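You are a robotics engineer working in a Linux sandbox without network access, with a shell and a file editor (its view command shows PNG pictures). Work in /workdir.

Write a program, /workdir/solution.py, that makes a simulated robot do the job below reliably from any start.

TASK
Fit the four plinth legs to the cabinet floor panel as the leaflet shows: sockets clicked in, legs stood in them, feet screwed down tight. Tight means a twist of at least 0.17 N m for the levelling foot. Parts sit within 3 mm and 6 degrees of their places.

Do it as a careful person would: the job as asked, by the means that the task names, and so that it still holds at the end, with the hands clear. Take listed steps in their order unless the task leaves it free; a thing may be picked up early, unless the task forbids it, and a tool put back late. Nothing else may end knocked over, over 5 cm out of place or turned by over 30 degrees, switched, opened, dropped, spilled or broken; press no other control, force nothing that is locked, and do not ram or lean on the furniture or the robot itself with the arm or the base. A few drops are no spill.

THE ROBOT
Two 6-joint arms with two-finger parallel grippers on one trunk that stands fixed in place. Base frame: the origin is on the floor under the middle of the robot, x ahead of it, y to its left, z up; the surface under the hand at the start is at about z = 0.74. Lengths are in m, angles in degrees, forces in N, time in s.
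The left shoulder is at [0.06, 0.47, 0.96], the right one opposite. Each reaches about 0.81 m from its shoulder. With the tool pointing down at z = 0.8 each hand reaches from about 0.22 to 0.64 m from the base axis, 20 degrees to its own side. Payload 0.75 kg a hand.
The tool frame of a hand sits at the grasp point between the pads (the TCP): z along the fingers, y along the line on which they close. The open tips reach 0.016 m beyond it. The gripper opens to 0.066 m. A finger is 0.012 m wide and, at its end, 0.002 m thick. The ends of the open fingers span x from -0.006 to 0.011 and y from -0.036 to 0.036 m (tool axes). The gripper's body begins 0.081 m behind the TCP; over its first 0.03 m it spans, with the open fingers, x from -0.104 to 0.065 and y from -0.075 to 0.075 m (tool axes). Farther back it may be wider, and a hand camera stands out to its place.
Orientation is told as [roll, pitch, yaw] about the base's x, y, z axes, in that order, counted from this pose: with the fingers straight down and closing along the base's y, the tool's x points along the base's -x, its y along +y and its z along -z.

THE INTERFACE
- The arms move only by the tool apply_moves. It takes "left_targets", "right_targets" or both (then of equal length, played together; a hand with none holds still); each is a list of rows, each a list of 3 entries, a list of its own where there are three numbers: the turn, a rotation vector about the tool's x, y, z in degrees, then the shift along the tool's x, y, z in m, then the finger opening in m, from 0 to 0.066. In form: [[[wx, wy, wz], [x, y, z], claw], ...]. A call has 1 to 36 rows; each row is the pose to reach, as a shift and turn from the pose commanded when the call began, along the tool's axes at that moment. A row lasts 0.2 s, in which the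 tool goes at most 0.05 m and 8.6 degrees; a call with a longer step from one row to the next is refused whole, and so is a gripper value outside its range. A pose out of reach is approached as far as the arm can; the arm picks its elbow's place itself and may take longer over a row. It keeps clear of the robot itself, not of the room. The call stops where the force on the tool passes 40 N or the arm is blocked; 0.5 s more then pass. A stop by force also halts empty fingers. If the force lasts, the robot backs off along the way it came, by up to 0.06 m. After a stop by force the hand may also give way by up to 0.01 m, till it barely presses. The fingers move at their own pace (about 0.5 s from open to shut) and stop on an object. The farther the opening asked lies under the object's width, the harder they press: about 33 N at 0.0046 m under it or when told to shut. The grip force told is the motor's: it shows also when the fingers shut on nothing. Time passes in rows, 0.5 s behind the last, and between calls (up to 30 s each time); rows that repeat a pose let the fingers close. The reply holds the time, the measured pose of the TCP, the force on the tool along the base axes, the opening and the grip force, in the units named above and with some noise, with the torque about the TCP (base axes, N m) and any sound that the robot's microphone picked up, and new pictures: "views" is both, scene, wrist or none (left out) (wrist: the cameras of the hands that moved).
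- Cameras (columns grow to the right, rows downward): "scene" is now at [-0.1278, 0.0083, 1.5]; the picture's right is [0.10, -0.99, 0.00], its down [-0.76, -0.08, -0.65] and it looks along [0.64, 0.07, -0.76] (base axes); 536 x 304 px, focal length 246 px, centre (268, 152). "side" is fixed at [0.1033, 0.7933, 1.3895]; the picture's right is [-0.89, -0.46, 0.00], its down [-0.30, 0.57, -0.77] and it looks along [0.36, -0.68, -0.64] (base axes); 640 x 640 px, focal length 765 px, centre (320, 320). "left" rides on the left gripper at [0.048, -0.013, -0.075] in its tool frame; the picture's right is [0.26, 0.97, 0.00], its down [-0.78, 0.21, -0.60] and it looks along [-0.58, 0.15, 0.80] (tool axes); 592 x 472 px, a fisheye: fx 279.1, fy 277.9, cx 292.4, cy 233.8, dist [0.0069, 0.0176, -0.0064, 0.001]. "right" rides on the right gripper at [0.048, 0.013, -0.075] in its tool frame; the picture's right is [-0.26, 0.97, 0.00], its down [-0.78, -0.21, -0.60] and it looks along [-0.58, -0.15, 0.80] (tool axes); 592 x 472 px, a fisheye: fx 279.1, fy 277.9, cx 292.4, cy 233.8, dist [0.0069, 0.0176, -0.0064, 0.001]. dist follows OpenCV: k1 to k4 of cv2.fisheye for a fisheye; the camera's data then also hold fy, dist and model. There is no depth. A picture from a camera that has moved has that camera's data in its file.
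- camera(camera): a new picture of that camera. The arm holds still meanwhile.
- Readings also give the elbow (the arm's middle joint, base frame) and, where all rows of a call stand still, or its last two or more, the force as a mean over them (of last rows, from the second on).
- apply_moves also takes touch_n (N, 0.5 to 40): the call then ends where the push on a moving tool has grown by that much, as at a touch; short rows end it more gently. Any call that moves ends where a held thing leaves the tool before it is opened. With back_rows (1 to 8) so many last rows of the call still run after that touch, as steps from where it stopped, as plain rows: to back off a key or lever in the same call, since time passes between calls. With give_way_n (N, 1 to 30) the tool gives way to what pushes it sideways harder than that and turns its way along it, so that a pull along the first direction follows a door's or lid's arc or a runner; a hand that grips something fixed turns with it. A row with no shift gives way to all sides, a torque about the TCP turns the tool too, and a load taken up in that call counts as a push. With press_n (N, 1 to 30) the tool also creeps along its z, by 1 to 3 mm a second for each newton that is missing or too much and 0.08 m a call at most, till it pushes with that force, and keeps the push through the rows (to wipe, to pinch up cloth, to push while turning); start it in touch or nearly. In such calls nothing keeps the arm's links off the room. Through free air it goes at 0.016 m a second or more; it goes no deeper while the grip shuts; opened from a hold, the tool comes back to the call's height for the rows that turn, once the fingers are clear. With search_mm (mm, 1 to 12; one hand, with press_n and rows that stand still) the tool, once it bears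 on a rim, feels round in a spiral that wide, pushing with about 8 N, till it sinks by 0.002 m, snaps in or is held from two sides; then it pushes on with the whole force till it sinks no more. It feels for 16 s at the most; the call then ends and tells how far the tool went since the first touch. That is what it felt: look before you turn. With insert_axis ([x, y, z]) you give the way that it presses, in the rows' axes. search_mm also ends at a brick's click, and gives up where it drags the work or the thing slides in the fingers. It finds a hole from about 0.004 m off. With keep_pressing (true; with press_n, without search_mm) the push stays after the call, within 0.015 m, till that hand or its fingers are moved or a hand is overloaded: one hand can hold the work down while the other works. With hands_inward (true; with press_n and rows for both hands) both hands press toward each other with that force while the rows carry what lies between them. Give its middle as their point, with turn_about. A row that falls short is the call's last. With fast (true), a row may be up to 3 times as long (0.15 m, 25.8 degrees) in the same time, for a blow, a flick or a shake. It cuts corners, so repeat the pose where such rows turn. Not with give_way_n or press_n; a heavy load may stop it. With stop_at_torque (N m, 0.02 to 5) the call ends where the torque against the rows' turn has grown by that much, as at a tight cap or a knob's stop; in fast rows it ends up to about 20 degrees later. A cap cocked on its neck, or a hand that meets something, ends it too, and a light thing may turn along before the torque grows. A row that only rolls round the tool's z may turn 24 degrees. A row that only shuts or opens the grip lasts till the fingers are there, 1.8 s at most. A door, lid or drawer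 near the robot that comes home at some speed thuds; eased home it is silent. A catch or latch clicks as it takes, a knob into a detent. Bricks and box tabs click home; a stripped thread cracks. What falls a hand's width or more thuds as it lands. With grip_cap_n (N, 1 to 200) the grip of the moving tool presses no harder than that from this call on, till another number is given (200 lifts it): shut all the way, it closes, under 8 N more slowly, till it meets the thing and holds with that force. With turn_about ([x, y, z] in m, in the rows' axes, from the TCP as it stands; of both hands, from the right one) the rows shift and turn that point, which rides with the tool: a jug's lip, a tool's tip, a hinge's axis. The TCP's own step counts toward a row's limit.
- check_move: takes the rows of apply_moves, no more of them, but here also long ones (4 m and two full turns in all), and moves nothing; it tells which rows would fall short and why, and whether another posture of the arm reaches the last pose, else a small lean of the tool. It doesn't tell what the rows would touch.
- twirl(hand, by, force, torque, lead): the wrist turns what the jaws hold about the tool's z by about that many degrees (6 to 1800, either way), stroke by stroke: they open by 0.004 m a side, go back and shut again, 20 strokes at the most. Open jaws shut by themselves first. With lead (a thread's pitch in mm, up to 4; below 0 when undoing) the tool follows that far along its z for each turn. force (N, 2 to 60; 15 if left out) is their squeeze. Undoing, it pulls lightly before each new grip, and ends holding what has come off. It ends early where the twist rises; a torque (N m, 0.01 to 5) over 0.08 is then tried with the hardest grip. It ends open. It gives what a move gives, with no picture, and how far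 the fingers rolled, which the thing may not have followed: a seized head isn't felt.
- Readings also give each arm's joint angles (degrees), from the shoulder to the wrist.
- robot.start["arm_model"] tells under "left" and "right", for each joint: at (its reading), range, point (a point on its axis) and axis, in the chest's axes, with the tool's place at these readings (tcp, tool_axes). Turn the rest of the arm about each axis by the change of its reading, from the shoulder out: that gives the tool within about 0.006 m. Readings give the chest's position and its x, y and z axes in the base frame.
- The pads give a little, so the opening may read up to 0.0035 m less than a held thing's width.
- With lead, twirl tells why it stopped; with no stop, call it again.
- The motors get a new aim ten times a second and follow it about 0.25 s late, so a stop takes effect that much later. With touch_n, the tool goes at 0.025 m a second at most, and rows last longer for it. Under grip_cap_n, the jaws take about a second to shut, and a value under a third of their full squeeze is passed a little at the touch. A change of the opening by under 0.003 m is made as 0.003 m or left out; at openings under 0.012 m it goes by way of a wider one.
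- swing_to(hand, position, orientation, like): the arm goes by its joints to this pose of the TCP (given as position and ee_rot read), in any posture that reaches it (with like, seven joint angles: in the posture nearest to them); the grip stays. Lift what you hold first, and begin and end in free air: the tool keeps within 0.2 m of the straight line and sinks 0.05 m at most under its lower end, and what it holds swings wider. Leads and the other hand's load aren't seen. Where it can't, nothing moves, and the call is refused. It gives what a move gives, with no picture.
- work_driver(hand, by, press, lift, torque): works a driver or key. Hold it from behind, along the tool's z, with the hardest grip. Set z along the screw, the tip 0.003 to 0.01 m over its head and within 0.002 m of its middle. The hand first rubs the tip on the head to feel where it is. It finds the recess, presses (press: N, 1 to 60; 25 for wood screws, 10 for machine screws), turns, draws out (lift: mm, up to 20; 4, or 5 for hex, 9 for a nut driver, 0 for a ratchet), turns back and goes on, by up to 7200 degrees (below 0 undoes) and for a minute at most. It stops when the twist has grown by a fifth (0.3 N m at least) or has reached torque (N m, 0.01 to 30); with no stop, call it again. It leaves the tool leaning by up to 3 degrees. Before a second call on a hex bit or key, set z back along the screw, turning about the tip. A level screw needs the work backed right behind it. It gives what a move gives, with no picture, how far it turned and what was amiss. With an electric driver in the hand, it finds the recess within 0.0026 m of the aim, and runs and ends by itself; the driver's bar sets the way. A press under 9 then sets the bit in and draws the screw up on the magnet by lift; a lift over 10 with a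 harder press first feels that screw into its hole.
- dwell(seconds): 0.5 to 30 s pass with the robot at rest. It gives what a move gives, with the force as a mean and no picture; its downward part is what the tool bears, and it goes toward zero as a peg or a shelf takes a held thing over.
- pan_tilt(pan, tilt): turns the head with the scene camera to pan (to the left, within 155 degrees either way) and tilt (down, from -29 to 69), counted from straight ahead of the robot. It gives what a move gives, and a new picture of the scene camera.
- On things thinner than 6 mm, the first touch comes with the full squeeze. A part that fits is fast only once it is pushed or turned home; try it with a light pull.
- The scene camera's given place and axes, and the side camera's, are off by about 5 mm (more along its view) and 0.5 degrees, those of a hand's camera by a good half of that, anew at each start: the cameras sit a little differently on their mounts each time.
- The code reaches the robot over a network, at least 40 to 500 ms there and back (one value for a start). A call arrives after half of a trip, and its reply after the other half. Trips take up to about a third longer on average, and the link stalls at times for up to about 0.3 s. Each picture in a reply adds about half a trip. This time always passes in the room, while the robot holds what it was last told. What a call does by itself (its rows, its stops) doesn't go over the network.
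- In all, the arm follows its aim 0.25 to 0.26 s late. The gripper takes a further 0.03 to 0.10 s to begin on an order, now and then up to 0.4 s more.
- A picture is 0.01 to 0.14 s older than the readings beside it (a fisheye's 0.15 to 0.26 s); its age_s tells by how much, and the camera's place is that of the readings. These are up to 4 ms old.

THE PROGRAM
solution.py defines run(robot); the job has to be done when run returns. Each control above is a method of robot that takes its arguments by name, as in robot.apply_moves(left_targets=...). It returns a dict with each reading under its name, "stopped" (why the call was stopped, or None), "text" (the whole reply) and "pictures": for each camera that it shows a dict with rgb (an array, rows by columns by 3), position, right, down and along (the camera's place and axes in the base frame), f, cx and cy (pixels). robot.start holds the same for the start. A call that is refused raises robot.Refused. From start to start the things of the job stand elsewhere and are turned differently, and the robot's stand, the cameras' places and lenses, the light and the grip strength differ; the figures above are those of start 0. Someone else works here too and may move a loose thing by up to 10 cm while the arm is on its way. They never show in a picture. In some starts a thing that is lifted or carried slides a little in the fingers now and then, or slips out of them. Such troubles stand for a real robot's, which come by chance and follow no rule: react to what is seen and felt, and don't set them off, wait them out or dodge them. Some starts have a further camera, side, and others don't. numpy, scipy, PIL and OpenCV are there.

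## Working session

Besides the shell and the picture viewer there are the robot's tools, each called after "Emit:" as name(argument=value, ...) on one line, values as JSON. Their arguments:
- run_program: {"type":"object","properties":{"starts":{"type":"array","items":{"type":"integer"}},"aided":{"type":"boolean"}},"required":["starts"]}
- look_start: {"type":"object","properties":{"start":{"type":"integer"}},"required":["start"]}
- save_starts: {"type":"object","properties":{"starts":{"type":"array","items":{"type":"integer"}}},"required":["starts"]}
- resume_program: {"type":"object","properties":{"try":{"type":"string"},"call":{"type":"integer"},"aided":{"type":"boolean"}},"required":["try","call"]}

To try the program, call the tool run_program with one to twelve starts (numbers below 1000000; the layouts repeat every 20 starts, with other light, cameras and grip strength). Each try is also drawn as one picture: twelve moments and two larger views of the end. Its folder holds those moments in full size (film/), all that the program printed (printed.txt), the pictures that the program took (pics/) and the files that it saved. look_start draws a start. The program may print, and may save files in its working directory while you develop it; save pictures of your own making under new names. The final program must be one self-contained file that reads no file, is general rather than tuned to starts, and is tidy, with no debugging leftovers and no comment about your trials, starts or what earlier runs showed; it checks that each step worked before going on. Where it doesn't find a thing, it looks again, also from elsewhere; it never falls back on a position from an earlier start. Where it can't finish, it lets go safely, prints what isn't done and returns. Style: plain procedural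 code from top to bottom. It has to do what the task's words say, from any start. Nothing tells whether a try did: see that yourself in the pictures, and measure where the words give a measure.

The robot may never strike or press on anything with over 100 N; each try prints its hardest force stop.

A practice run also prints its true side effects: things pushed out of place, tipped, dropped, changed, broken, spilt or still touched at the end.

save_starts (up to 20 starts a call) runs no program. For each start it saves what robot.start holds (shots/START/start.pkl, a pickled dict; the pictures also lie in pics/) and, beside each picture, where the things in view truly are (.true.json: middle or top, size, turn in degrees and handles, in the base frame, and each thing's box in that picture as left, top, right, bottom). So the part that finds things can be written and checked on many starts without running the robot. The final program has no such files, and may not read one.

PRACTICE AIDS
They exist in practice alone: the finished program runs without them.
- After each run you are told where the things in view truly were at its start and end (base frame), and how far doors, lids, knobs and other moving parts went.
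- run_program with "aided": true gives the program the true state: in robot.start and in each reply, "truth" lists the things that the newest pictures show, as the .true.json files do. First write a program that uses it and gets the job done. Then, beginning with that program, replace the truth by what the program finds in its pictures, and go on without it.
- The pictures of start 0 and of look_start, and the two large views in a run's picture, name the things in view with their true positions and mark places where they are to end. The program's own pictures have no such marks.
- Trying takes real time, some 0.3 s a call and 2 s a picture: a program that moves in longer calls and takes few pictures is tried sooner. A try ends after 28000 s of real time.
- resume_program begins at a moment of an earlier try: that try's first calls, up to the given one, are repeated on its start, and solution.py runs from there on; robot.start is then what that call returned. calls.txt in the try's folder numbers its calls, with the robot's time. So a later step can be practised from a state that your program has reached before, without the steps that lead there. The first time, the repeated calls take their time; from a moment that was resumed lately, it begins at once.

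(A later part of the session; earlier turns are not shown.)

```bash
cd /workdir && dev/build.sh && wc -l dev/*.py solution.py && cat dev/build.sh && cat dev/a_head.py
```

```text
   133 dev/a_head.py
    38 dev/ab.py
   320 dev/b_vision.py
   185 dev/c_arm.py
    19 dev/cmp.py
   547 dev/d_task.py
    21 dev/e1.py
    33 dev/e2.py
    21 dev/e3.py
    12 dev/e4.py
    23 dev/e5.py
    19 dev/ev.py
    25 dev/geo.py
    24 dev/harvest.py
    52 dev/lib0.py
    15 dev/mont.py
    11 dev/pics.py
    54 dev/replay.py
    31 dev/t_off.py
   105 dev/vis0.py
    51 dev/x1.py
    51 dev/x_drop.py
   101 dev/z_dev.py
  1286 solution.py
  3177 total
#!/bin/bash
# dev/build.sh [final] : joins the pieces into solution.py
cd /workdir
if [ "$1" = final ]; then cat dev/a_head.py dev/b_vision.py dev/c_arm.py dev/d_task.py | grep -v '# DEV' > solution.py
else cat dev/a_head.py dev/b_vision.py dev/c_arm.py dev/d_task.py dev/z_dev.py $1 > solution.py; fi
python3 -c "import ast;ast.parse(open('/workdir/solution.py').read())"
"""Fit the four plinth legs to the cabinet floor panel: sockets, then legs, then feet.

Poses are 4x4 matrices in the base frame, lengths are in m and angles in degrees.
A thing's own frame has z up and x along the rack or across the panel.
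"""
import itertools
import math

import cv2
import numpy as np
from scipy.optimize import least_squares
from scipy.spatial import ConvexHull
from scipy.spatial.transform import Rotation

inv = np.linalg.inv
norm = np.linalg.norm


# ---------------------------------------------------------------- poses

def pose(shift=(0, 0, 0), turn=(0, 0, 0)):
    result = np.eye(4)
    result[:3, :3] = Rotation.from_rotvec(np.array(turn, float), degrees=True).as_matrix()
    result[:3, 3] = shift
    return result


def flat(x, y, z, yaw=0.0):
    return pose((x, y, z), (0, 0, yaw))


def turn_about(point, turn):
    return pose(point, turn) @ pose(-np.asarray(point))


def carry(frame, points):
    return np.asarray(points) @ frame[:3, :3].T + frame[:3, 3]


def turn_of(frame):
    return Rotation.from_matrix(frame[:3, :3]).as_rotvec(degrees=True)


def yaw_of(frame):
    """Heading of a frame, taken from its y axis."""
    return math.degrees(math.atan2(-frame[0, 1], frame[1, 1]))


def lean_of(frame):
    return math.degrees(math.acos(min(1.0, frame[2, 2])))


def wrap(angle, period):
    return (angle + period / 2) % period - period / 2


def polygon(sides, radius, phase=0.0):
    angles = np.radians(phase + np.arange(sides) * 360 / sides)
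    return radius * np.stack([np.cos(angles), np.sin(angles)], 1)


def rectangle(half_x, half_y):
    return np.array([(half_x, half_y), (-half_x, half_y), (-half_x, -half_y), (half_x, -half_y)])


# ---------------------------------------------------------------- the kit and the robot

TABLE_Z = 0.74
PANEL_Z = TABLE_Z + 0.018
RACK_Z = TABLE_Z + 0.028
PANEL_HALF = (0.1325, 0.21)
RACK_HALF = (0.125, 0.082)
CORNER = (0.082, 0.155)
HOLES = [(sx * CORNER[0], sy * CORNER[1] + dy) for sx in (-1, 1) for sy in (-1, 1) for dy in (-0.015, 0.015)]
RACK_ROWS = {"socket": (-0.085, 0.0), "foot": (0.0, -0.022), "leg": (0.085, -0.024)}
RACK_COLUMN = 0.041
RACK_HOLES = [((RACK_ROWS[kind][0], column * RACK_COLUMN), radius) for column in (-1, 1)
              for kind, radius in (("socket", 0.021), ("foot", 0.013), ("leg", 0.0155))]
BOARDS = ("panel", "rack")

# Each kind is a list of upright prisms (outline, bottom, top) and a list of openings (outline, height).
PRISMS = {
    "panel": [(rectangle(*PANEL_HALF), -0.018, 0.0)],
    "rack": [(rectangle(*RACK_HALF), -0.028, 0.0)],
    "socket": [(polygon(48, 0.028), 0.0, 0.005), (polygon(6, 0.0215), 0.005, 0.028)],
    "leg": [(polygon(48, 0.017), 0.024, 0.105)],
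    "whole leg": [(polygon(6, 0.0149), 0.0, 0.024), (polygon(48, 0.017), 0.024, 0.105)],
    "foot": [(polygon(12, 0.026), 0.0228, 0.036)],
}
OPENINGS = {
    "panel": [(polygon(16, 0.00525) + hole, 0.0) for hole in HOLES],
    "rack": [(polygon(24, radius) + middle, 0.0) for middle, radius in RACK_HOLES],
    "socket": [(polygon(6, 0.0155), 0.028)],
    "leg": [(polygon(32, 0.0124), 0.105)],
    "whole leg": [(polygon(32, 0.0124), 0.105)],
    "foot": [],
}

HANDS = ("left", "right")
SIDE = {"left": 1, "right": -1}
DOWN = pose(turn=(0, 180, 0))
WRIST = (0.0, 0.0, -0.2)
OPEN = 0.066

# A finger in tool axes, in mm, with y counted outward from its pad.
FINGER_EDGES = [((9.1, 0, 16), (-0.7, 0, 16), (0, -1, 1)),
                ((-0.7, 0, 16), (-25, 6.8, -51.1), (-1, -1, 0)),
                ((9.1, 2.1, 16), (17.6, 20.3, -26.1), (1, 1, 0))]
FINGER_HULLS = [[(-0.7, 0, 16), (9.1, 0, 16), (-0.7, 2.1, 16), (9.1, 2.1, 16), (26, 0, -65), (26, 37, -65),
                 (-30, 8, -65), (-30, 37, -65), (-12, 0, -65)],
                [(x, y, z) for x, z in ((20, -42), (33, -48), (40, -60), (40, -85), (-30, -85), (-30, -65)) for y in (0, 38)]]

LONGEST_REACH = 0.59
OFFSET_SPREAD = (0.7, 0.8, 0.1, 1.0, 3.0, 2.0, 3.0)
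WIDE, FINE = (32, 20, 12, 6, 3, 2), (14, 8, 4, 2, 2)

# For each kind, above its origin: where it is gripped and where it ends. Above the panel: where its origin
# ends up and where it stands as it begins to enter.
GRIP_Z = {"socket": 0.024, "leg": 0.087, "foot": 0.041}
GRIP_WIDTH = {"socket": 0.036, "leg": 0.033, "foot": 0.049}
GRIP_YAWS = {"socket": (0, -60, 60), "leg": (0, -20, 20, -40, 40), "foot": (-15, 15, -45, 45)}
SYMMETRY = {"socket": 180, "leg": 60, "foot": 30}
SEAT_Z = {"socket": 0.0, "leg": 0.005, "foot": 0.088}
ENTRY_Z = {"socket": 0.011, "leg": 0.028, "foot": 0.110}
CARRY_Z = {"socket": 0.91, "leg": 0.98, "foot": 0.97}
SLIDES = [pose((x, 0, z), (0, turn, 0)) for turn in (0, -9, 9, -18, 18) for z in (0, 0.006) for x in (0, -0.005, 0.005)]
NUDGES = ((0, 0, 0), (0, 0, 0), (0.003, 0, 0), (0, 0.003, 0), (-0.003, 0, 0), (0, -0.003, 0), (0, 0, 0))
CLEAR_Z = 0.96
NEAR, FAR = -1, 1
STEPS = (("socket", NEAR), ("socket", FAR), ("leg", FAR), ("leg", NEAR), ("foot", FAR), ("foot", NEAR))
FOOT_TORQUE = 0.33
ASKEW = (-12, 8)
NEAREST_X = 0.24
```

```bash
cd /workdir && cat dev/b_vision.py
```

```text
# ---------------------------------------------------------------- pictures

def pixels(view, points):
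    """Where points, given in the camera's frame, show in the picture."""
    x, y, z = np.moveaxis(points, -1, 0)
    if view.get("model") == "fisheye":
        radius = np.maximum(np.hypot(x, y), 1e-9)
        angle = np.arctan2(radius, z)
        scale = angle * np.polyval([*view["dist"][::-1], 1], np.minimum(angle, 1.5) ** 2) / radius
    else:
        scale = 1 / np.maximum(z, 1e-6)
    return np.stack([view["cx"] + view["f"] * x * scale, view["cy"] + view.get("fy", view["f"]) * y * scale], -1)


def fisheye_rays(view, spots):
    x, y = (spots[..., 0] - view["cx"]) / view["f"], (spots[..., 1] - view["cy"]) / view["fy"]
    bent = np.maximum(np.hypot(x, y), 1e-9)
    angle = bent
    for _ in range(6):
        angle = bent / np.polyval([*view["dist"][::-1], 1], angle ** 2)
    return np.stack([x * np.sin(angle) / bent, y * np.sin(angle) / bent, np.cos(angle)], -1)


def sample(image, spots):
    """Image values at pixel positions of any shape; 0 outside the image."""
    listed = np.clip(spots.reshape(-1, 2), -10, 5000).astype(np.float32)
    padded = np.vstack([listed, np.zeros((-len(listed) % 512 or 512, 2), np.float32)]).reshape(-1, 512, 2)
    values = cv2.remap(image, padded, None, cv2.INTER_LINEAR)
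    return values.reshape(-1, *image.shape[2:])[:len(listed)].reshape(spots.shape[:-1] + image.shape[2:])


def ramp(values, low, high):
    return np.clip((values - low) / (high - low), 0, 1)


def stated_pose(picture):
    stated = pose(picture["position"])
    stated[:3, :3] = Rotation.from_matrix(np.array([picture[axis] for axis in ("right", "down", "along")]).T).as_matrix()
    return stated


# Edge channels, as mixes of red, green and blue: black parts against wood or panel, plain shade,
# panel against wood, grey legs against wood or panel.
AGAINST_GROUND, SHADE, WHITENESS, WARMTH = range(4)
CHANNELS = np.array([(1.4, 0.3, -0.7), (0.3, 0.4, 0.3), (-0.3, 0.2, 1.1), (2.4, 0.3, -1.7)], np.float32).T


def table_colour(rgb):
    """The colour of the wood, which is much warmer than the greys and whites of a picture whatever its cast."""
    colours = cv2.blur(rgb, (5, 5))[::4, ::4].reshape(-1, 3) + 1
    colours = colours[colours.sum(1) > 0.1 * np.percentile(colours.sum(1), 95)]
    warmth, light = np.log(colours[:, 0] / colours[:, 2]), colours.sum(1)
    bound = min(np.percentile(warmth, 20) + 0.42, np.percentile(warmth, 95))
    return np.median(colours[(warmth >= bound) & (light > np.percentile(light, 30))], 0)


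def make_view(picture, blockers=()):
    """A picture with its colours scaled by the table's, and with what is known to block the sight."""
    rgb = picture["rgb"].astype(np.float32)
    image = (rgb / table_colour(rgb) * (1.0, 0.77, 0.5)).astype(np.float32)
    red, _, blue = np.moveaxis(cv2.GaussianBlur(image, (0, 0), 0.7), -1, 0)
    warm = ramp((red - blue) / (red + 0.05), 0.2, 0.32)
    colours = {"wood": warm * ramp(red, 0.35, 0.5),
               "lit wood": warm * ramp(red, 0.7, 0.95),
               "dim wood": warm * (1 - ramp(red, 0.7, 0.95)),
               "white": (1 - warm) * ramp(red, 0.7, 0.9),
               "dark": np.maximum(1 - ramp(red, 0.3, 0.45), (1 - warm) * (1 - ramp(red, 0.55, 0.7))),
               "grey": (1 - warm) * ramp(red, 0.25, 0.38) * (1 - ramp(red, 0.8, 1.0))}
    colours["plastic"] = np.maximum(colours["dark"], colours["grey"])
    colours["ground"] = colours["wood"] + colours["white"]
    view = dict(picture, image=image @ CHANNELS, blockers=list(blockers))
    clear = np.ones(red.shape, np.float32)
    if view.get("model") == "fisheye":
        spots = np.moveaxis(np.mgrid[1.5:red.shape[1]:4, 1.5:red.shape[0]:4], 0, -1).swapaxes(0, 1)
        rays = fisheye_rays(view, spots)
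        free = ~hidden(rays.reshape(-1, 3), view["blockers"]).reshape(spots.shape[:2]) & (rays[..., 2] > 0.53)
        clear = cv2.resize(free.astype(np.float32), red.shape[::-1])
    view["colours"] = {name: ((2.5 * share - 1.5) * clear).astype(np.float32) for name, share in colours.items()}
    view["clear"] = clear
    return view


# ---------------------------------------------------------------- shapes as a camera sees them

def hull(points, margin):
    """The planes round a convex body, moved outward by the margin."""
    planes = np.unique(ConvexHull(points).equations.round(7), axis=0)
    return planes - (0, 0, 0, margin)


def prism_hull(outline, bottom, top, margin):
    outline = outline[::max(1, len(outline) // 24)]
    return hull([(x, y, z) for x, y in outline for z in (bottom, top)], margin)


OUTER_HULLS = {kind: [prism_hull(*prism, 0.0008) for prism in prisms] for kind, prisms in PRISMS.items()}
INNER_HULLS = {kind: [prism_hull(*prism, -0.0003) for prism in prisms] for kind, prisms in PRISMS.items()}


def finger_hulls(opening):
    return [hull((np.array(points) / 1000 + (0, opening / 2, 0)) * (1, side, 1), 0.0008)
            for points in FINGER_HULLS for side in (-1, 1)]


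def placed(hulls, frame):
    return [planes @ inv(frame) for planes in hulls]


def hidden(points, hulls):
    """Which points, given in the camera's frame, lie behind or within one of the bodies."""
    result = np.zeros(len(points), bool)
    for planes in hulls:
        slope = points @ planes[:, :3].T
        crossing = -planes[:, 3] / np.where(np.abs(slope) < 1e-12, 1e-12, slope)
        enter = np.where(slope < 0, crossing, 0).max(1)
        leave = np.where(slope >= 0, crossing, 1).min(1)
        result |= np.maximum(enter, 0) < np.minimum(leave, 1)
    return result


def along_edge(start, end, outward, channel, sign, spacing):
    """Rows of: point, direction, outward direction, colour channel, sign of the outward step (0: either),
    and whether the edge surely shows."""
    start, end = np.array(start, float), np.array(end, float)
    length = norm(end - start)
    count = max(1, round(length / spacing))
    rows = np.tile(np.r_[start, (end - start) / length, outward, channel, sign, channel != SHADE], (count, 1))
    rows[:, :3] += (np.arange(count)[:, None] + 0.5) / count * (end - start)
    return rows


def edges_of(kind, eye):
    """The edges of one thing that show from the eye, in the thing's frame."""
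    found = []
    for index, (outline, bottom, top) in enumerate(PRISMS[kind]):
        contour, crease = (AGAINST_GROUND, 1, 0.0025), (SHADE, -1, 0.0025)
        if kind in BOARDS:
            contour = crease = (WHITENESS if kind == "panel" else SHADE, -1, 0.004)
        elif "leg" in kind:
            contour = (WARMTH, 0, 0.0012 if (kind, index) == ("whole leg", 0) else 0.0025)
        ends = np.roll(outline, -1, 0)
        normals = (ends - outline)[:, ::-1] * (1, -1)
        facing = ((eye[:2] - outline) * normals).sum(1) > 0
        upper, lower = (top, bottom) if eye[2] > top else (bottom, top)
        rows = []
        for i, (a, b) in enumerate(zip(outline, ends)):
            outward = (*normals[i] / norm(normals[i]), 0)
            if not facing[i] or kind in (*BOARDS, "socket"):
                rows.append(along_edge((*a, upper), (*b, upper), outward, *(crease if facing[i] else contour)))
            if facing[i] and kind not in BOARDS:
                rows.append(along_edge((*a, lower), (*b, lower), outward, *contour))
            if facing[i] != facing[i - 1] and kind not in BOARDS:
                rows.append(along_edge((*a, bottom), (*a, top), (*a / norm(a), 0), *contour))
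        rows = np.vstack(rows)
        others = placed([planes for k, planes in enumerate(INNER_HULLS[kind]) if k != index], pose(-eye))
        found.append(rows[~hidden(rows[:, :3] - eye, others)])
    rim = (AGAINST_GROUND, -1, 0.004) if kind == "rack" else crease
    for outline, height in OPENINGS[kind] if eye[2] > PRISMS[kind][-1][2] else []:
        for a, b in zip(outline, np.roll(outline, -1, 0)):
            inward = (b - a)[::-1] * (-1, 1) / norm(b - a)
            found.append(along_edge((*a, height), (*b, height), (*inward, 0), *rim))
    return np.vstack(found)


def group_edges(group, eye):
    """The edges of a group, a list of (kind, pose), that show from the eye."""
    bodies = [placed(OUTER_HULLS[kind], pose(-eye) @ frame) if kind not in BOARDS else [] for kind, frame in group]
    found = []
    for index, (kind, frame) in enumerate(group):
        rows = edges_of(kind, carry(inv(frame), eye))
        rows[:, :9] = (rows[:, :9].reshape(-1, 3) @ frame[:3, :3].T).reshape(-1, 9)
        rows[:, :3] += frame[:3, 3]
        found.append(rows[~hidden(rows[:, :3] - eye, sum(bodies[:index] + bodies[index + 1:], []))])
    rows = np.vstack(found)
    rows[:, 11] *= ~hidden(3 * (rows[:, :3] + 0.003 * rows[:, 6:9] - eye), sum(bodies, []))
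    return rows


def finger_edges(opening):
    rows = []
    for side in (-1, 1):
        for start, end, outward in FINGER_EDGES:
            a, b = ((np.array(point) / 1000 + (0, opening / 2, 0)) * (1, side, 1) for point in (start, end))
            rows.append(along_edge(a, b, np.array(outward) * (1, side, 1), AGAINST_GROUND, 1, norm(b - a) / 16)[2:-2])
    return np.vstack(rows)


# ---------------------------------------------------------------- fine fit to edges

def match_edges(view, rows, frame, reach, blockers):
    """For each visible edge point: the nearest like step in the picture, within reach (pixels)."""
    points = carry(frame, rows[:, :3])
    spots = pixels(view, points)
    height, width = view["clear"].shape
    visible = ((spots > 4) & (spots < (width - 5, height - 5))).all(1) & (points[:, 2] > 0.53 * norm(points, axis=1))
    visible &= ~hidden(points, blockers)
    rows, spots = rows[visible], spots[visible]
    tangent = pixels(view, carry(frame, rows[:, :3] + 1e-4 * rows[:, 3:6])) - spots
    tangent /= np.maximum(norm(tangent, axis=1, keepdims=True), 1e-12)
    normal = tangent[:, ::-1] * (1, -1)
    outward = pixels(view, carry(frame, rows[:, :3] + 1e-4 * rows[:, 6:9])) - spots
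    normal *= np.where((outward * normal).sum(1) < 0, -1, 1)[:, None]
    offsets = np.arange(-reach - 1.5, reach + 1.6, 0.5)
    lines = spots[:, None] + offsets[:, None] * normal[:, None]
    profile = sum(sample(view["image"], lines + k * tangent[:, None]) for k in (-1, 0, 1)) / 3
    profile = profile[np.arange(len(rows)), :, rows[:, 9].astype(int)]
    step = profile[:, 4:] - profile[:, :-4]
    step = np.where(rows[:, 10:11] == 0, np.abs(step), step * rows[:, 10:11])
    contrast = step / (profile[:, 4:] + profile[:, :-4] + 0.3)
    before, peak, after, offsets = step[:, :-2], step[:, 1:-1], step[:, 2:], offsets[3:-3]
    merit = np.minimum(contrast[:, 1:-1], 0.2) * np.exp(-(offsets / reach) ** 2)
    merit *= (peak >= before) & (peak > after) & (contrast[:, 1:-1] > 0.03)
    if blockers:
        rows[:, 11] *= sample(view["clear"], spots + 4 * normal) > 0.5
        merit *= (sample(view["clear"], lines[:, 3:-3]) > 0.3) | (reach <= 4)
    best = np.arange(len(rows)), merit.argmax(1)
    bend = np.minimum(before[best] - 2 * peak[best] + after[best], -1e-9)
    found = offsets[best[1]] + 0.25 * np.clip((before[best] - after[best]) / bend, -1, 1)
    weight = np.where(merit[best] > 0, ramp(contrast[:, 1:-1][best], 0.02, 0.1), 0)
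    return rows, spots + found[:, None] * normal, normal, weight


def fit_edges(view, edges, place, spread, reaches, blockers=None):
    """Find the numbers x, expected within +-spread, for which the edges at place(x) match the picture.

    edges(eye) lists the edges and place(x) is their pose in the camera's frame. Returns x, how many
    points of the outlines match and what share of the visible ones that is.
    """
    blockers = view["blockers"] if blockers is None else blockers
    spread = np.array(spread, float)
    x = np.zeros(len(spread))
    for reach in reaches:
        frame = place(x * spread)
        rows, targets, normal, weight = match_edges(view, edges(inv(frame)[:3, 3]), frame, reach, blockers)
        if (weight > 0).sum() < 8:
            return x * spread, 0, 0.0
        tolerance = max(0.5, reach / 4)

        def misfit(values):
            return ((pixels(view, carry(place(values * spread), rows[:, :3])) - targets) * normal).sum(1)

        for _ in range(4):
            error = misfit(x)
            slope = np.stack([(misfit(x + nudge) - error) / 0.01 for nudge in np.eye(len(x)) * 0.01], 1)
            trust = weight / (1 + (error / tolerance) ** 2) / (1.5 * tolerance) ** 2
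            x = x - np.linalg.solve(slope.T @ (slope * trust[:, None]) + np.eye(len(x)), slope.T @ (trust * error) + x)
    matched = ((weight > 0) & (np.abs(misfit(x)) < 1.2))[rows[:, 11] > 0]
    trace_fit(view, rows, targets, weight, misfit(x), place(x * spread))  # DEV
    return x * spread, int(matched.sum()), matched.sum() / max(len(matched), 16)


# ---------------------------------------------------------------- coarse search by colour

def colour_probes(group, eye):
    """Points on and round a group, with the colour that each should show: {(colour, z): [(x, y, weight)]}."""
    listed = []
    for kind, frame in group:
        if kind == "panel":
            for colour, margin, z in (("white", -0.009, 0.0), ("wood", 0.012, -0.018)):
                corners = rectangle(PANEL_HALF[0] + margin, PANEL_HALF[1] + margin)
                rim = [a + (b - a) * t for a, b in zip(corners, np.roll(corners, -1, 0)) for t in np.arange(12) / 12]
                listed += [(colour, carry(frame, (x, y, z)), 1.0) for x, y in rim]
            continue
        if kind == "rack":
            for middle, radius in RACK_HOLES:
                for colour, ring in (("dim wood", polygon(5, radius * 0.55)), ("lit wood", polygon(6, radius + 0.008))):
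                    listed += [(colour, carry(frame, (x, y, 0.0)), 1.0) for x, y in ring + middle]
            continue
        if kind == "leg":
            inner = [("plastic", (x, y, z)) for z in (0.026, 0.103) for x, y in polygon(8, 0.012)]
            inner += [("grey", (x, y, 0.03)) for x, y in polygon(4, 0.01, 45)]
            outer = [(x, y, z) for z in (0.024, 0.104) for x, y in polygon(16, 0.024)]
        else:
            radius, z = (0.022, 0.004) if kind == "socket" else (0.019, 0.033)
            inner = [("dark", (x, y, z)) for x, y in np.vstack([polygon(9, radius), polygon(3, 0.008)])]
            outer = [(x, y, z - 0.003) for x, y in polygon(16, radius + 0.014)]
        listed += [(colour, carry(frame, point), 1.0) for colour, point in inner]
        listed += [("ground", carry(frame, point), 1.0) for point in outer]
    bodies = [planes for kind, frame in group if kind not in BOARDS
              for planes in placed(OUTER_HULLS[kind], pose(-eye) @ frame)]
    covered = hidden(np.array([point - eye for _, point, _ in listed]) * 1.5, bodies)
    probes = {}
    for (colour, point, weight), behind in zip(listed, covered):
        if colour in ("dark", "grey", "plastic") or not behind:
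            probes.setdefault((colour, round(point[2], 3)), []).append((point[0], point[1], weight))
    return probes


def search(view, camera, group, guess, span, turn, cell=0.003):
    """The best place for a group within span (x, y) and turn of the guess.

    Returns the place, the score there (1 is a full match, 0 none) and the share of it that is in sight.
    """
    probes = colour_probes(group, carry(inv(guess), camera[:3, 3]))
    radius = max(math.hypot(x, y) for points in probes.values() for x, y, _ in points)
    border = int(radius / cell) + 2
    nx, ny = (int(half / cell) + 1 for half in span)
    grid = np.moveaxis(np.mgrid[-nx - border:nx + border + 1, -ny - border:ny + border + 1, 0:1], 0, -1)[:, :, 0] * cell
    maps = {}
    for colour, z in probes:
        spots = pixels(view, carry(inv(camera), grid + guess[:3, 3] + (0, 0, z)))
        maps[colour, z] = cv2.blur(sample(view["colours"][colour], spots), (3, 3))
    total = sum(weight for points in probes.values() for _, _, weight in points)
    steps = int(turn / math.degrees(2 * cell / radius))
    best, best_score = guess, -1.0
    for yaw in yaw_of(guess) + np.linspace(-turn, turn, 2 * steps + 1) * (steps > 0):
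        score = np.zeros((2 * nx + 1, 2 * ny + 1), np.float32)
        rotation = flat(0, 0, 0, yaw)[:2, :2]
        for key, points in probes.items():
            for x, y, weight in points:
                i, j = np.rint(rotation @ (x, y) / cell).astype(int) + border
                score += weight * maps[key][i:i + 2 * nx + 1, j:j + 2 * ny + 1]
        i, j = np.unravel_index(score.argmax(), score.shape)
        if score[i, j] / total > best_score:
            best_score = float(score[i, j] / total)
            best = flat(*guess[:3, 3] + ((i - nx) * cell, (j - ny) * cell, 0), yaw)
    points = np.array([(x, y, z) for (_, z), listed in probes.items() for x, y, _ in listed])
    return best, best_score, float(sample(view["clear"], pixels(view, carry(inv(camera) @ best, points))).mean())
```

```bash
cd /workdir && cat dev/c_arm.py
```

```text
# ---------------------------------------------------------------- moving an arm

class Stuck(Exception):
    """The job cannot go on."""


class Dropped(Stuck):
    """The held part has left the fingers."""


def make_arm(robot, hand):
    """What is known of an arm. Offsets, trim and mount correct its readings and are found from pictures."""
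    start, model = robot.start, robot.start["arm_model"][hand]
    chest, mount = pose(start["chest position"]), inv(read_pose(start, hand)) @ stated_pose(start["pictures"][hand])
    return {"robot": robot, "hand": hand, "model": model, "chest": chest, "shoulder": carry(chest, model["point"][1]),
            "reading": start, "opening": OPEN, "held": None, "sounds": "", "offsets": np.zeros(7), "trim": np.zeros(3),
            "stated mount": mount, "mount": mount}


def read_pose(reading, hand):
    result = pose(reading[hand + "_position"])
    result[:3, :3] = Rotation.from_euler("xyz", reading[hand + "_ee_rot"], degrees=True).as_matrix() @ DOWN[:3, :3]
    return result


def offset_pose(arm, reading, offsets):
    """Where the tool is at a reading if each joint stands off by its offset."""
    model, hand = arm["model"], arm["hand"]
    true_chain = read_chain = arm["chest"]
    for point, axis, at, angle, offset in zip(model["point"], np.array(model["axis"]), model["at"],
                                              reading[hand + "_joint angles"], offsets):
        read_chain = read_chain @ turn_about(point, axis * (angle - at))
        true_chain = true_chain @ turn_about(point, axis * (angle - at + offset))
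    return true_chain @ inv(read_chain) @ read_pose(reading, hand)


def trimmed(tool, trim):
    """A tool pose, leaned at the wrist about x and y and raised."""
    return pose((0, 0, trim[2])) @ turn_about(carry(tool, WRIST), (trim[0], trim[1], 0)) @ tool


def tool_pose(arm):
    return trimmed(offset_pose(arm, arm["reading"], arm["offsets"]), arm["trim"])


def grip_width(arm):
    return arm["reading"][arm["hand"] + "_grip_width"]


def stretch(arm, tool):
    return norm(carry(tool, WRIST) - arm["shoulder"])


def raised(frame, height):
    return pose((0, 0, height)) @ frame


def within_reach(arm, tool):
    """The pose, drawn toward the shoulder at the same height as far as that is needed."""
    inward = (arm["shoulder"] - carry(tool, WRIST)) * (1, 1, 0)
    while stretch(arm, tool) > LONGEST_REACH:
        tool = pose(0.003 * inward / norm(inward)) @ tool
    return tool


def rows_to(arm, target, pace=0.035, count=1):
    tool = tool_pose(arm)
    turn = turn_of(inv(tool) @ target)
    shift = read_pose(arm["reading"], arm["hand"])[:3, :3].T @ (target[:3, 3] - tool[:3, 3])
    count = min(32, max(count, math.ceil(norm(shift) / pace), math.ceil(norm(turn) / 7.5)))
    return [[(turn * k / count).tolist(), (shift * k / count).tolist(), arm["opening"]] for k in range(1, count + 1)]


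def still_rows(arm, count):
    return [[[0, 0, 0], [0, 0, 0], arm["opening"]]] * count


def play(arm, rows, views="none", **options):
    arm["reading"] = arm["robot"].apply_moves(**{arm["hand"] + "_targets": rows}, views=views, **options)
    arm["sounds"] += arm["reading"].get("heard") or ""
    trace_move(arm, rows, options)  # DEV
    if arm["held"] and grip_width(arm) < GRIP_WIDTH[arm["held"][0]] - 0.012:
        arm["held"] = None
        raise Dropped("a part slipped out of the fingers")
    return arm["reading"]


def move(arm, target, pace=0.035, **options):
    rows = rows_to(arm, target, pace)
    return play(arm, rows + rows[-1:], **options)


def settle(arm, target, slack=0.002, tries=5):
    """Move, and make up for what the soft joints fall short, until the tool is within the slack."""
    for _ in range(tries):
        miss = inv(tool_pose(arm)) @ target
        if norm(miss[:3, 3]) < slack and norm(turn_of(miss)) < 500 * slack:
            return
        move(arm, target)


def set_opening(arm, opening):
    arm["opening"] = opening
    for _ in range(3):
        if not play(arm, still_rows(arm, 4))["stopped"]:
            return


def travel(arm, target, height):
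    """Go to a pose by way of a height of the TCP that clears everything."""
    tool = tool_pose(arm)
    if tool[2, 3] < height - 0.01:
        settle(arm, within_reach(arm, raised(tool, height + 0.005 - tool[2, 3])), 0.015, 2)
    move(arm, within_reach(arm, raised(target, max(0.0, height - target[2, 3]))))
    settle(arm, target, 0.005, 3)


def tool_at(place, height, yaw=0.0, tilt=0.0):
    """The tool over a place, its fingers leaning away from the robot by the tilt."""
    return place @ flat(0, 0, height, yaw) @ pose(turn=(0, 180 - tilt, 0))


def park(arm):
    travel(arm, tool_at(flat(0.27, SIDE[arm["hand"]] * 0.5, 0), 1.02), 1.0)


# ---------------------------------------------------------------- seeing with a hand's camera

def sight(arm):
    """A picture from the hand at rest, in which the fingers count as blocking the sight."""
    picture = play(arm, still_rows(arm, 2), views="wrist")["pictures"][arm["hand"]]
    return make_view(picture, placed(finger_hulls(grip_width(arm)), inv(arm["mount"])))


def camera_pose(arm):
    return tool_pose(arm) @ arm["mount"]


def fit_free(view, group, guess, spread, reaches):
    """The pose of a group in the camera's frame, with all six freedoms, and how well it fits."""
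    x, count, share = fit_edges(view, lambda eye: group_edges(group, eye), lambda x: guess @ pose(x[:3], x[3:]),
                                spread, reaches)
    return guess @ pose(x[:3], x[3:]), count, share


def fit_standing(arm, view, group, guess, reaches, turn=2):
    """The place of a group that stands level, the arm's trim that goes with it, and how well they fit."""
    tool, lean = offset_pose(arm, arm["reading"], arm["offsets"]), 0.3 if arm["held"] else 0.6

    def place(x):
        return inv(trimmed(tool, arm["trim"] + x[3:]) @ arm["mount"]) @ guess @ flat(x[0], x[1], 0, x[2])

    x, count, share = fit_edges(view, lambda eye: group_edges(group, eye), place, (0.008, 0.008, turn, lean, lean, 0.002), reaches)
    return guess @ flat(x[0], x[1], 0, x[2]), arm["trim"] + x[3:], count, share


def fit_mount(arm, view):
    """Find how the camera sits on the hand from the outline of the open fingers; tells whether that worked."""
    edges, fits = finger_edges(grip_width(arm)), []
    for shift in itertools.product((0, -0.004, 0.004), repeat=3):
        def mount(x):
            return pose(shift + x[:3]) @ arm["stated mount"] @ pose(turn=x[3:])

        x, _, share = fit_edges(view, lambda eye: edges, lambda x: inv(mount(x)), [0.003] * 3 + [0.3] * 3, FINE, [])
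        fits.append((share - 10 * norm(x[:3]), share, mount(x)))
    _, share, arm["mount"] = max(fits, key=lambda fit: fit[0])
    say(arm, "mount", (arm["mount"] - arm["stated mount"])[:3, 3] * 1e3, turn_of(inv(arm["stated mount"]) @ arm["mount"]), share)  # DEV
    return share > 0.8


def solve_offsets(arm, looks, panel):
    """The joint offsets and the panel's place that explain the looks, each a reading and the panel as seen."""
    def misfit(x):
        place = panel @ flat(x[7] / 100, x[8] / 100, 0, x[9])
        errors = [x / (*OFFSET_SPREAD, 10, 10, 20)]
        for reading, seen in looks:
            error = inv(offset_pose(arm, reading, x[:7])) @ place @ inv(seen) @ inv(arm["mount"])
            errors += [error[:3, 3] / 0.0015, turn_of(error) / 0.4]
        return np.concatenate(errors)

    solved = least_squares(misfit, np.zeros(10))
    x = solved.x
    return x[:7], panel @ flat(x[7] / 100, x[8] / 100, 0, x[9]), float(np.abs(solved.fun[10:]).max())
```

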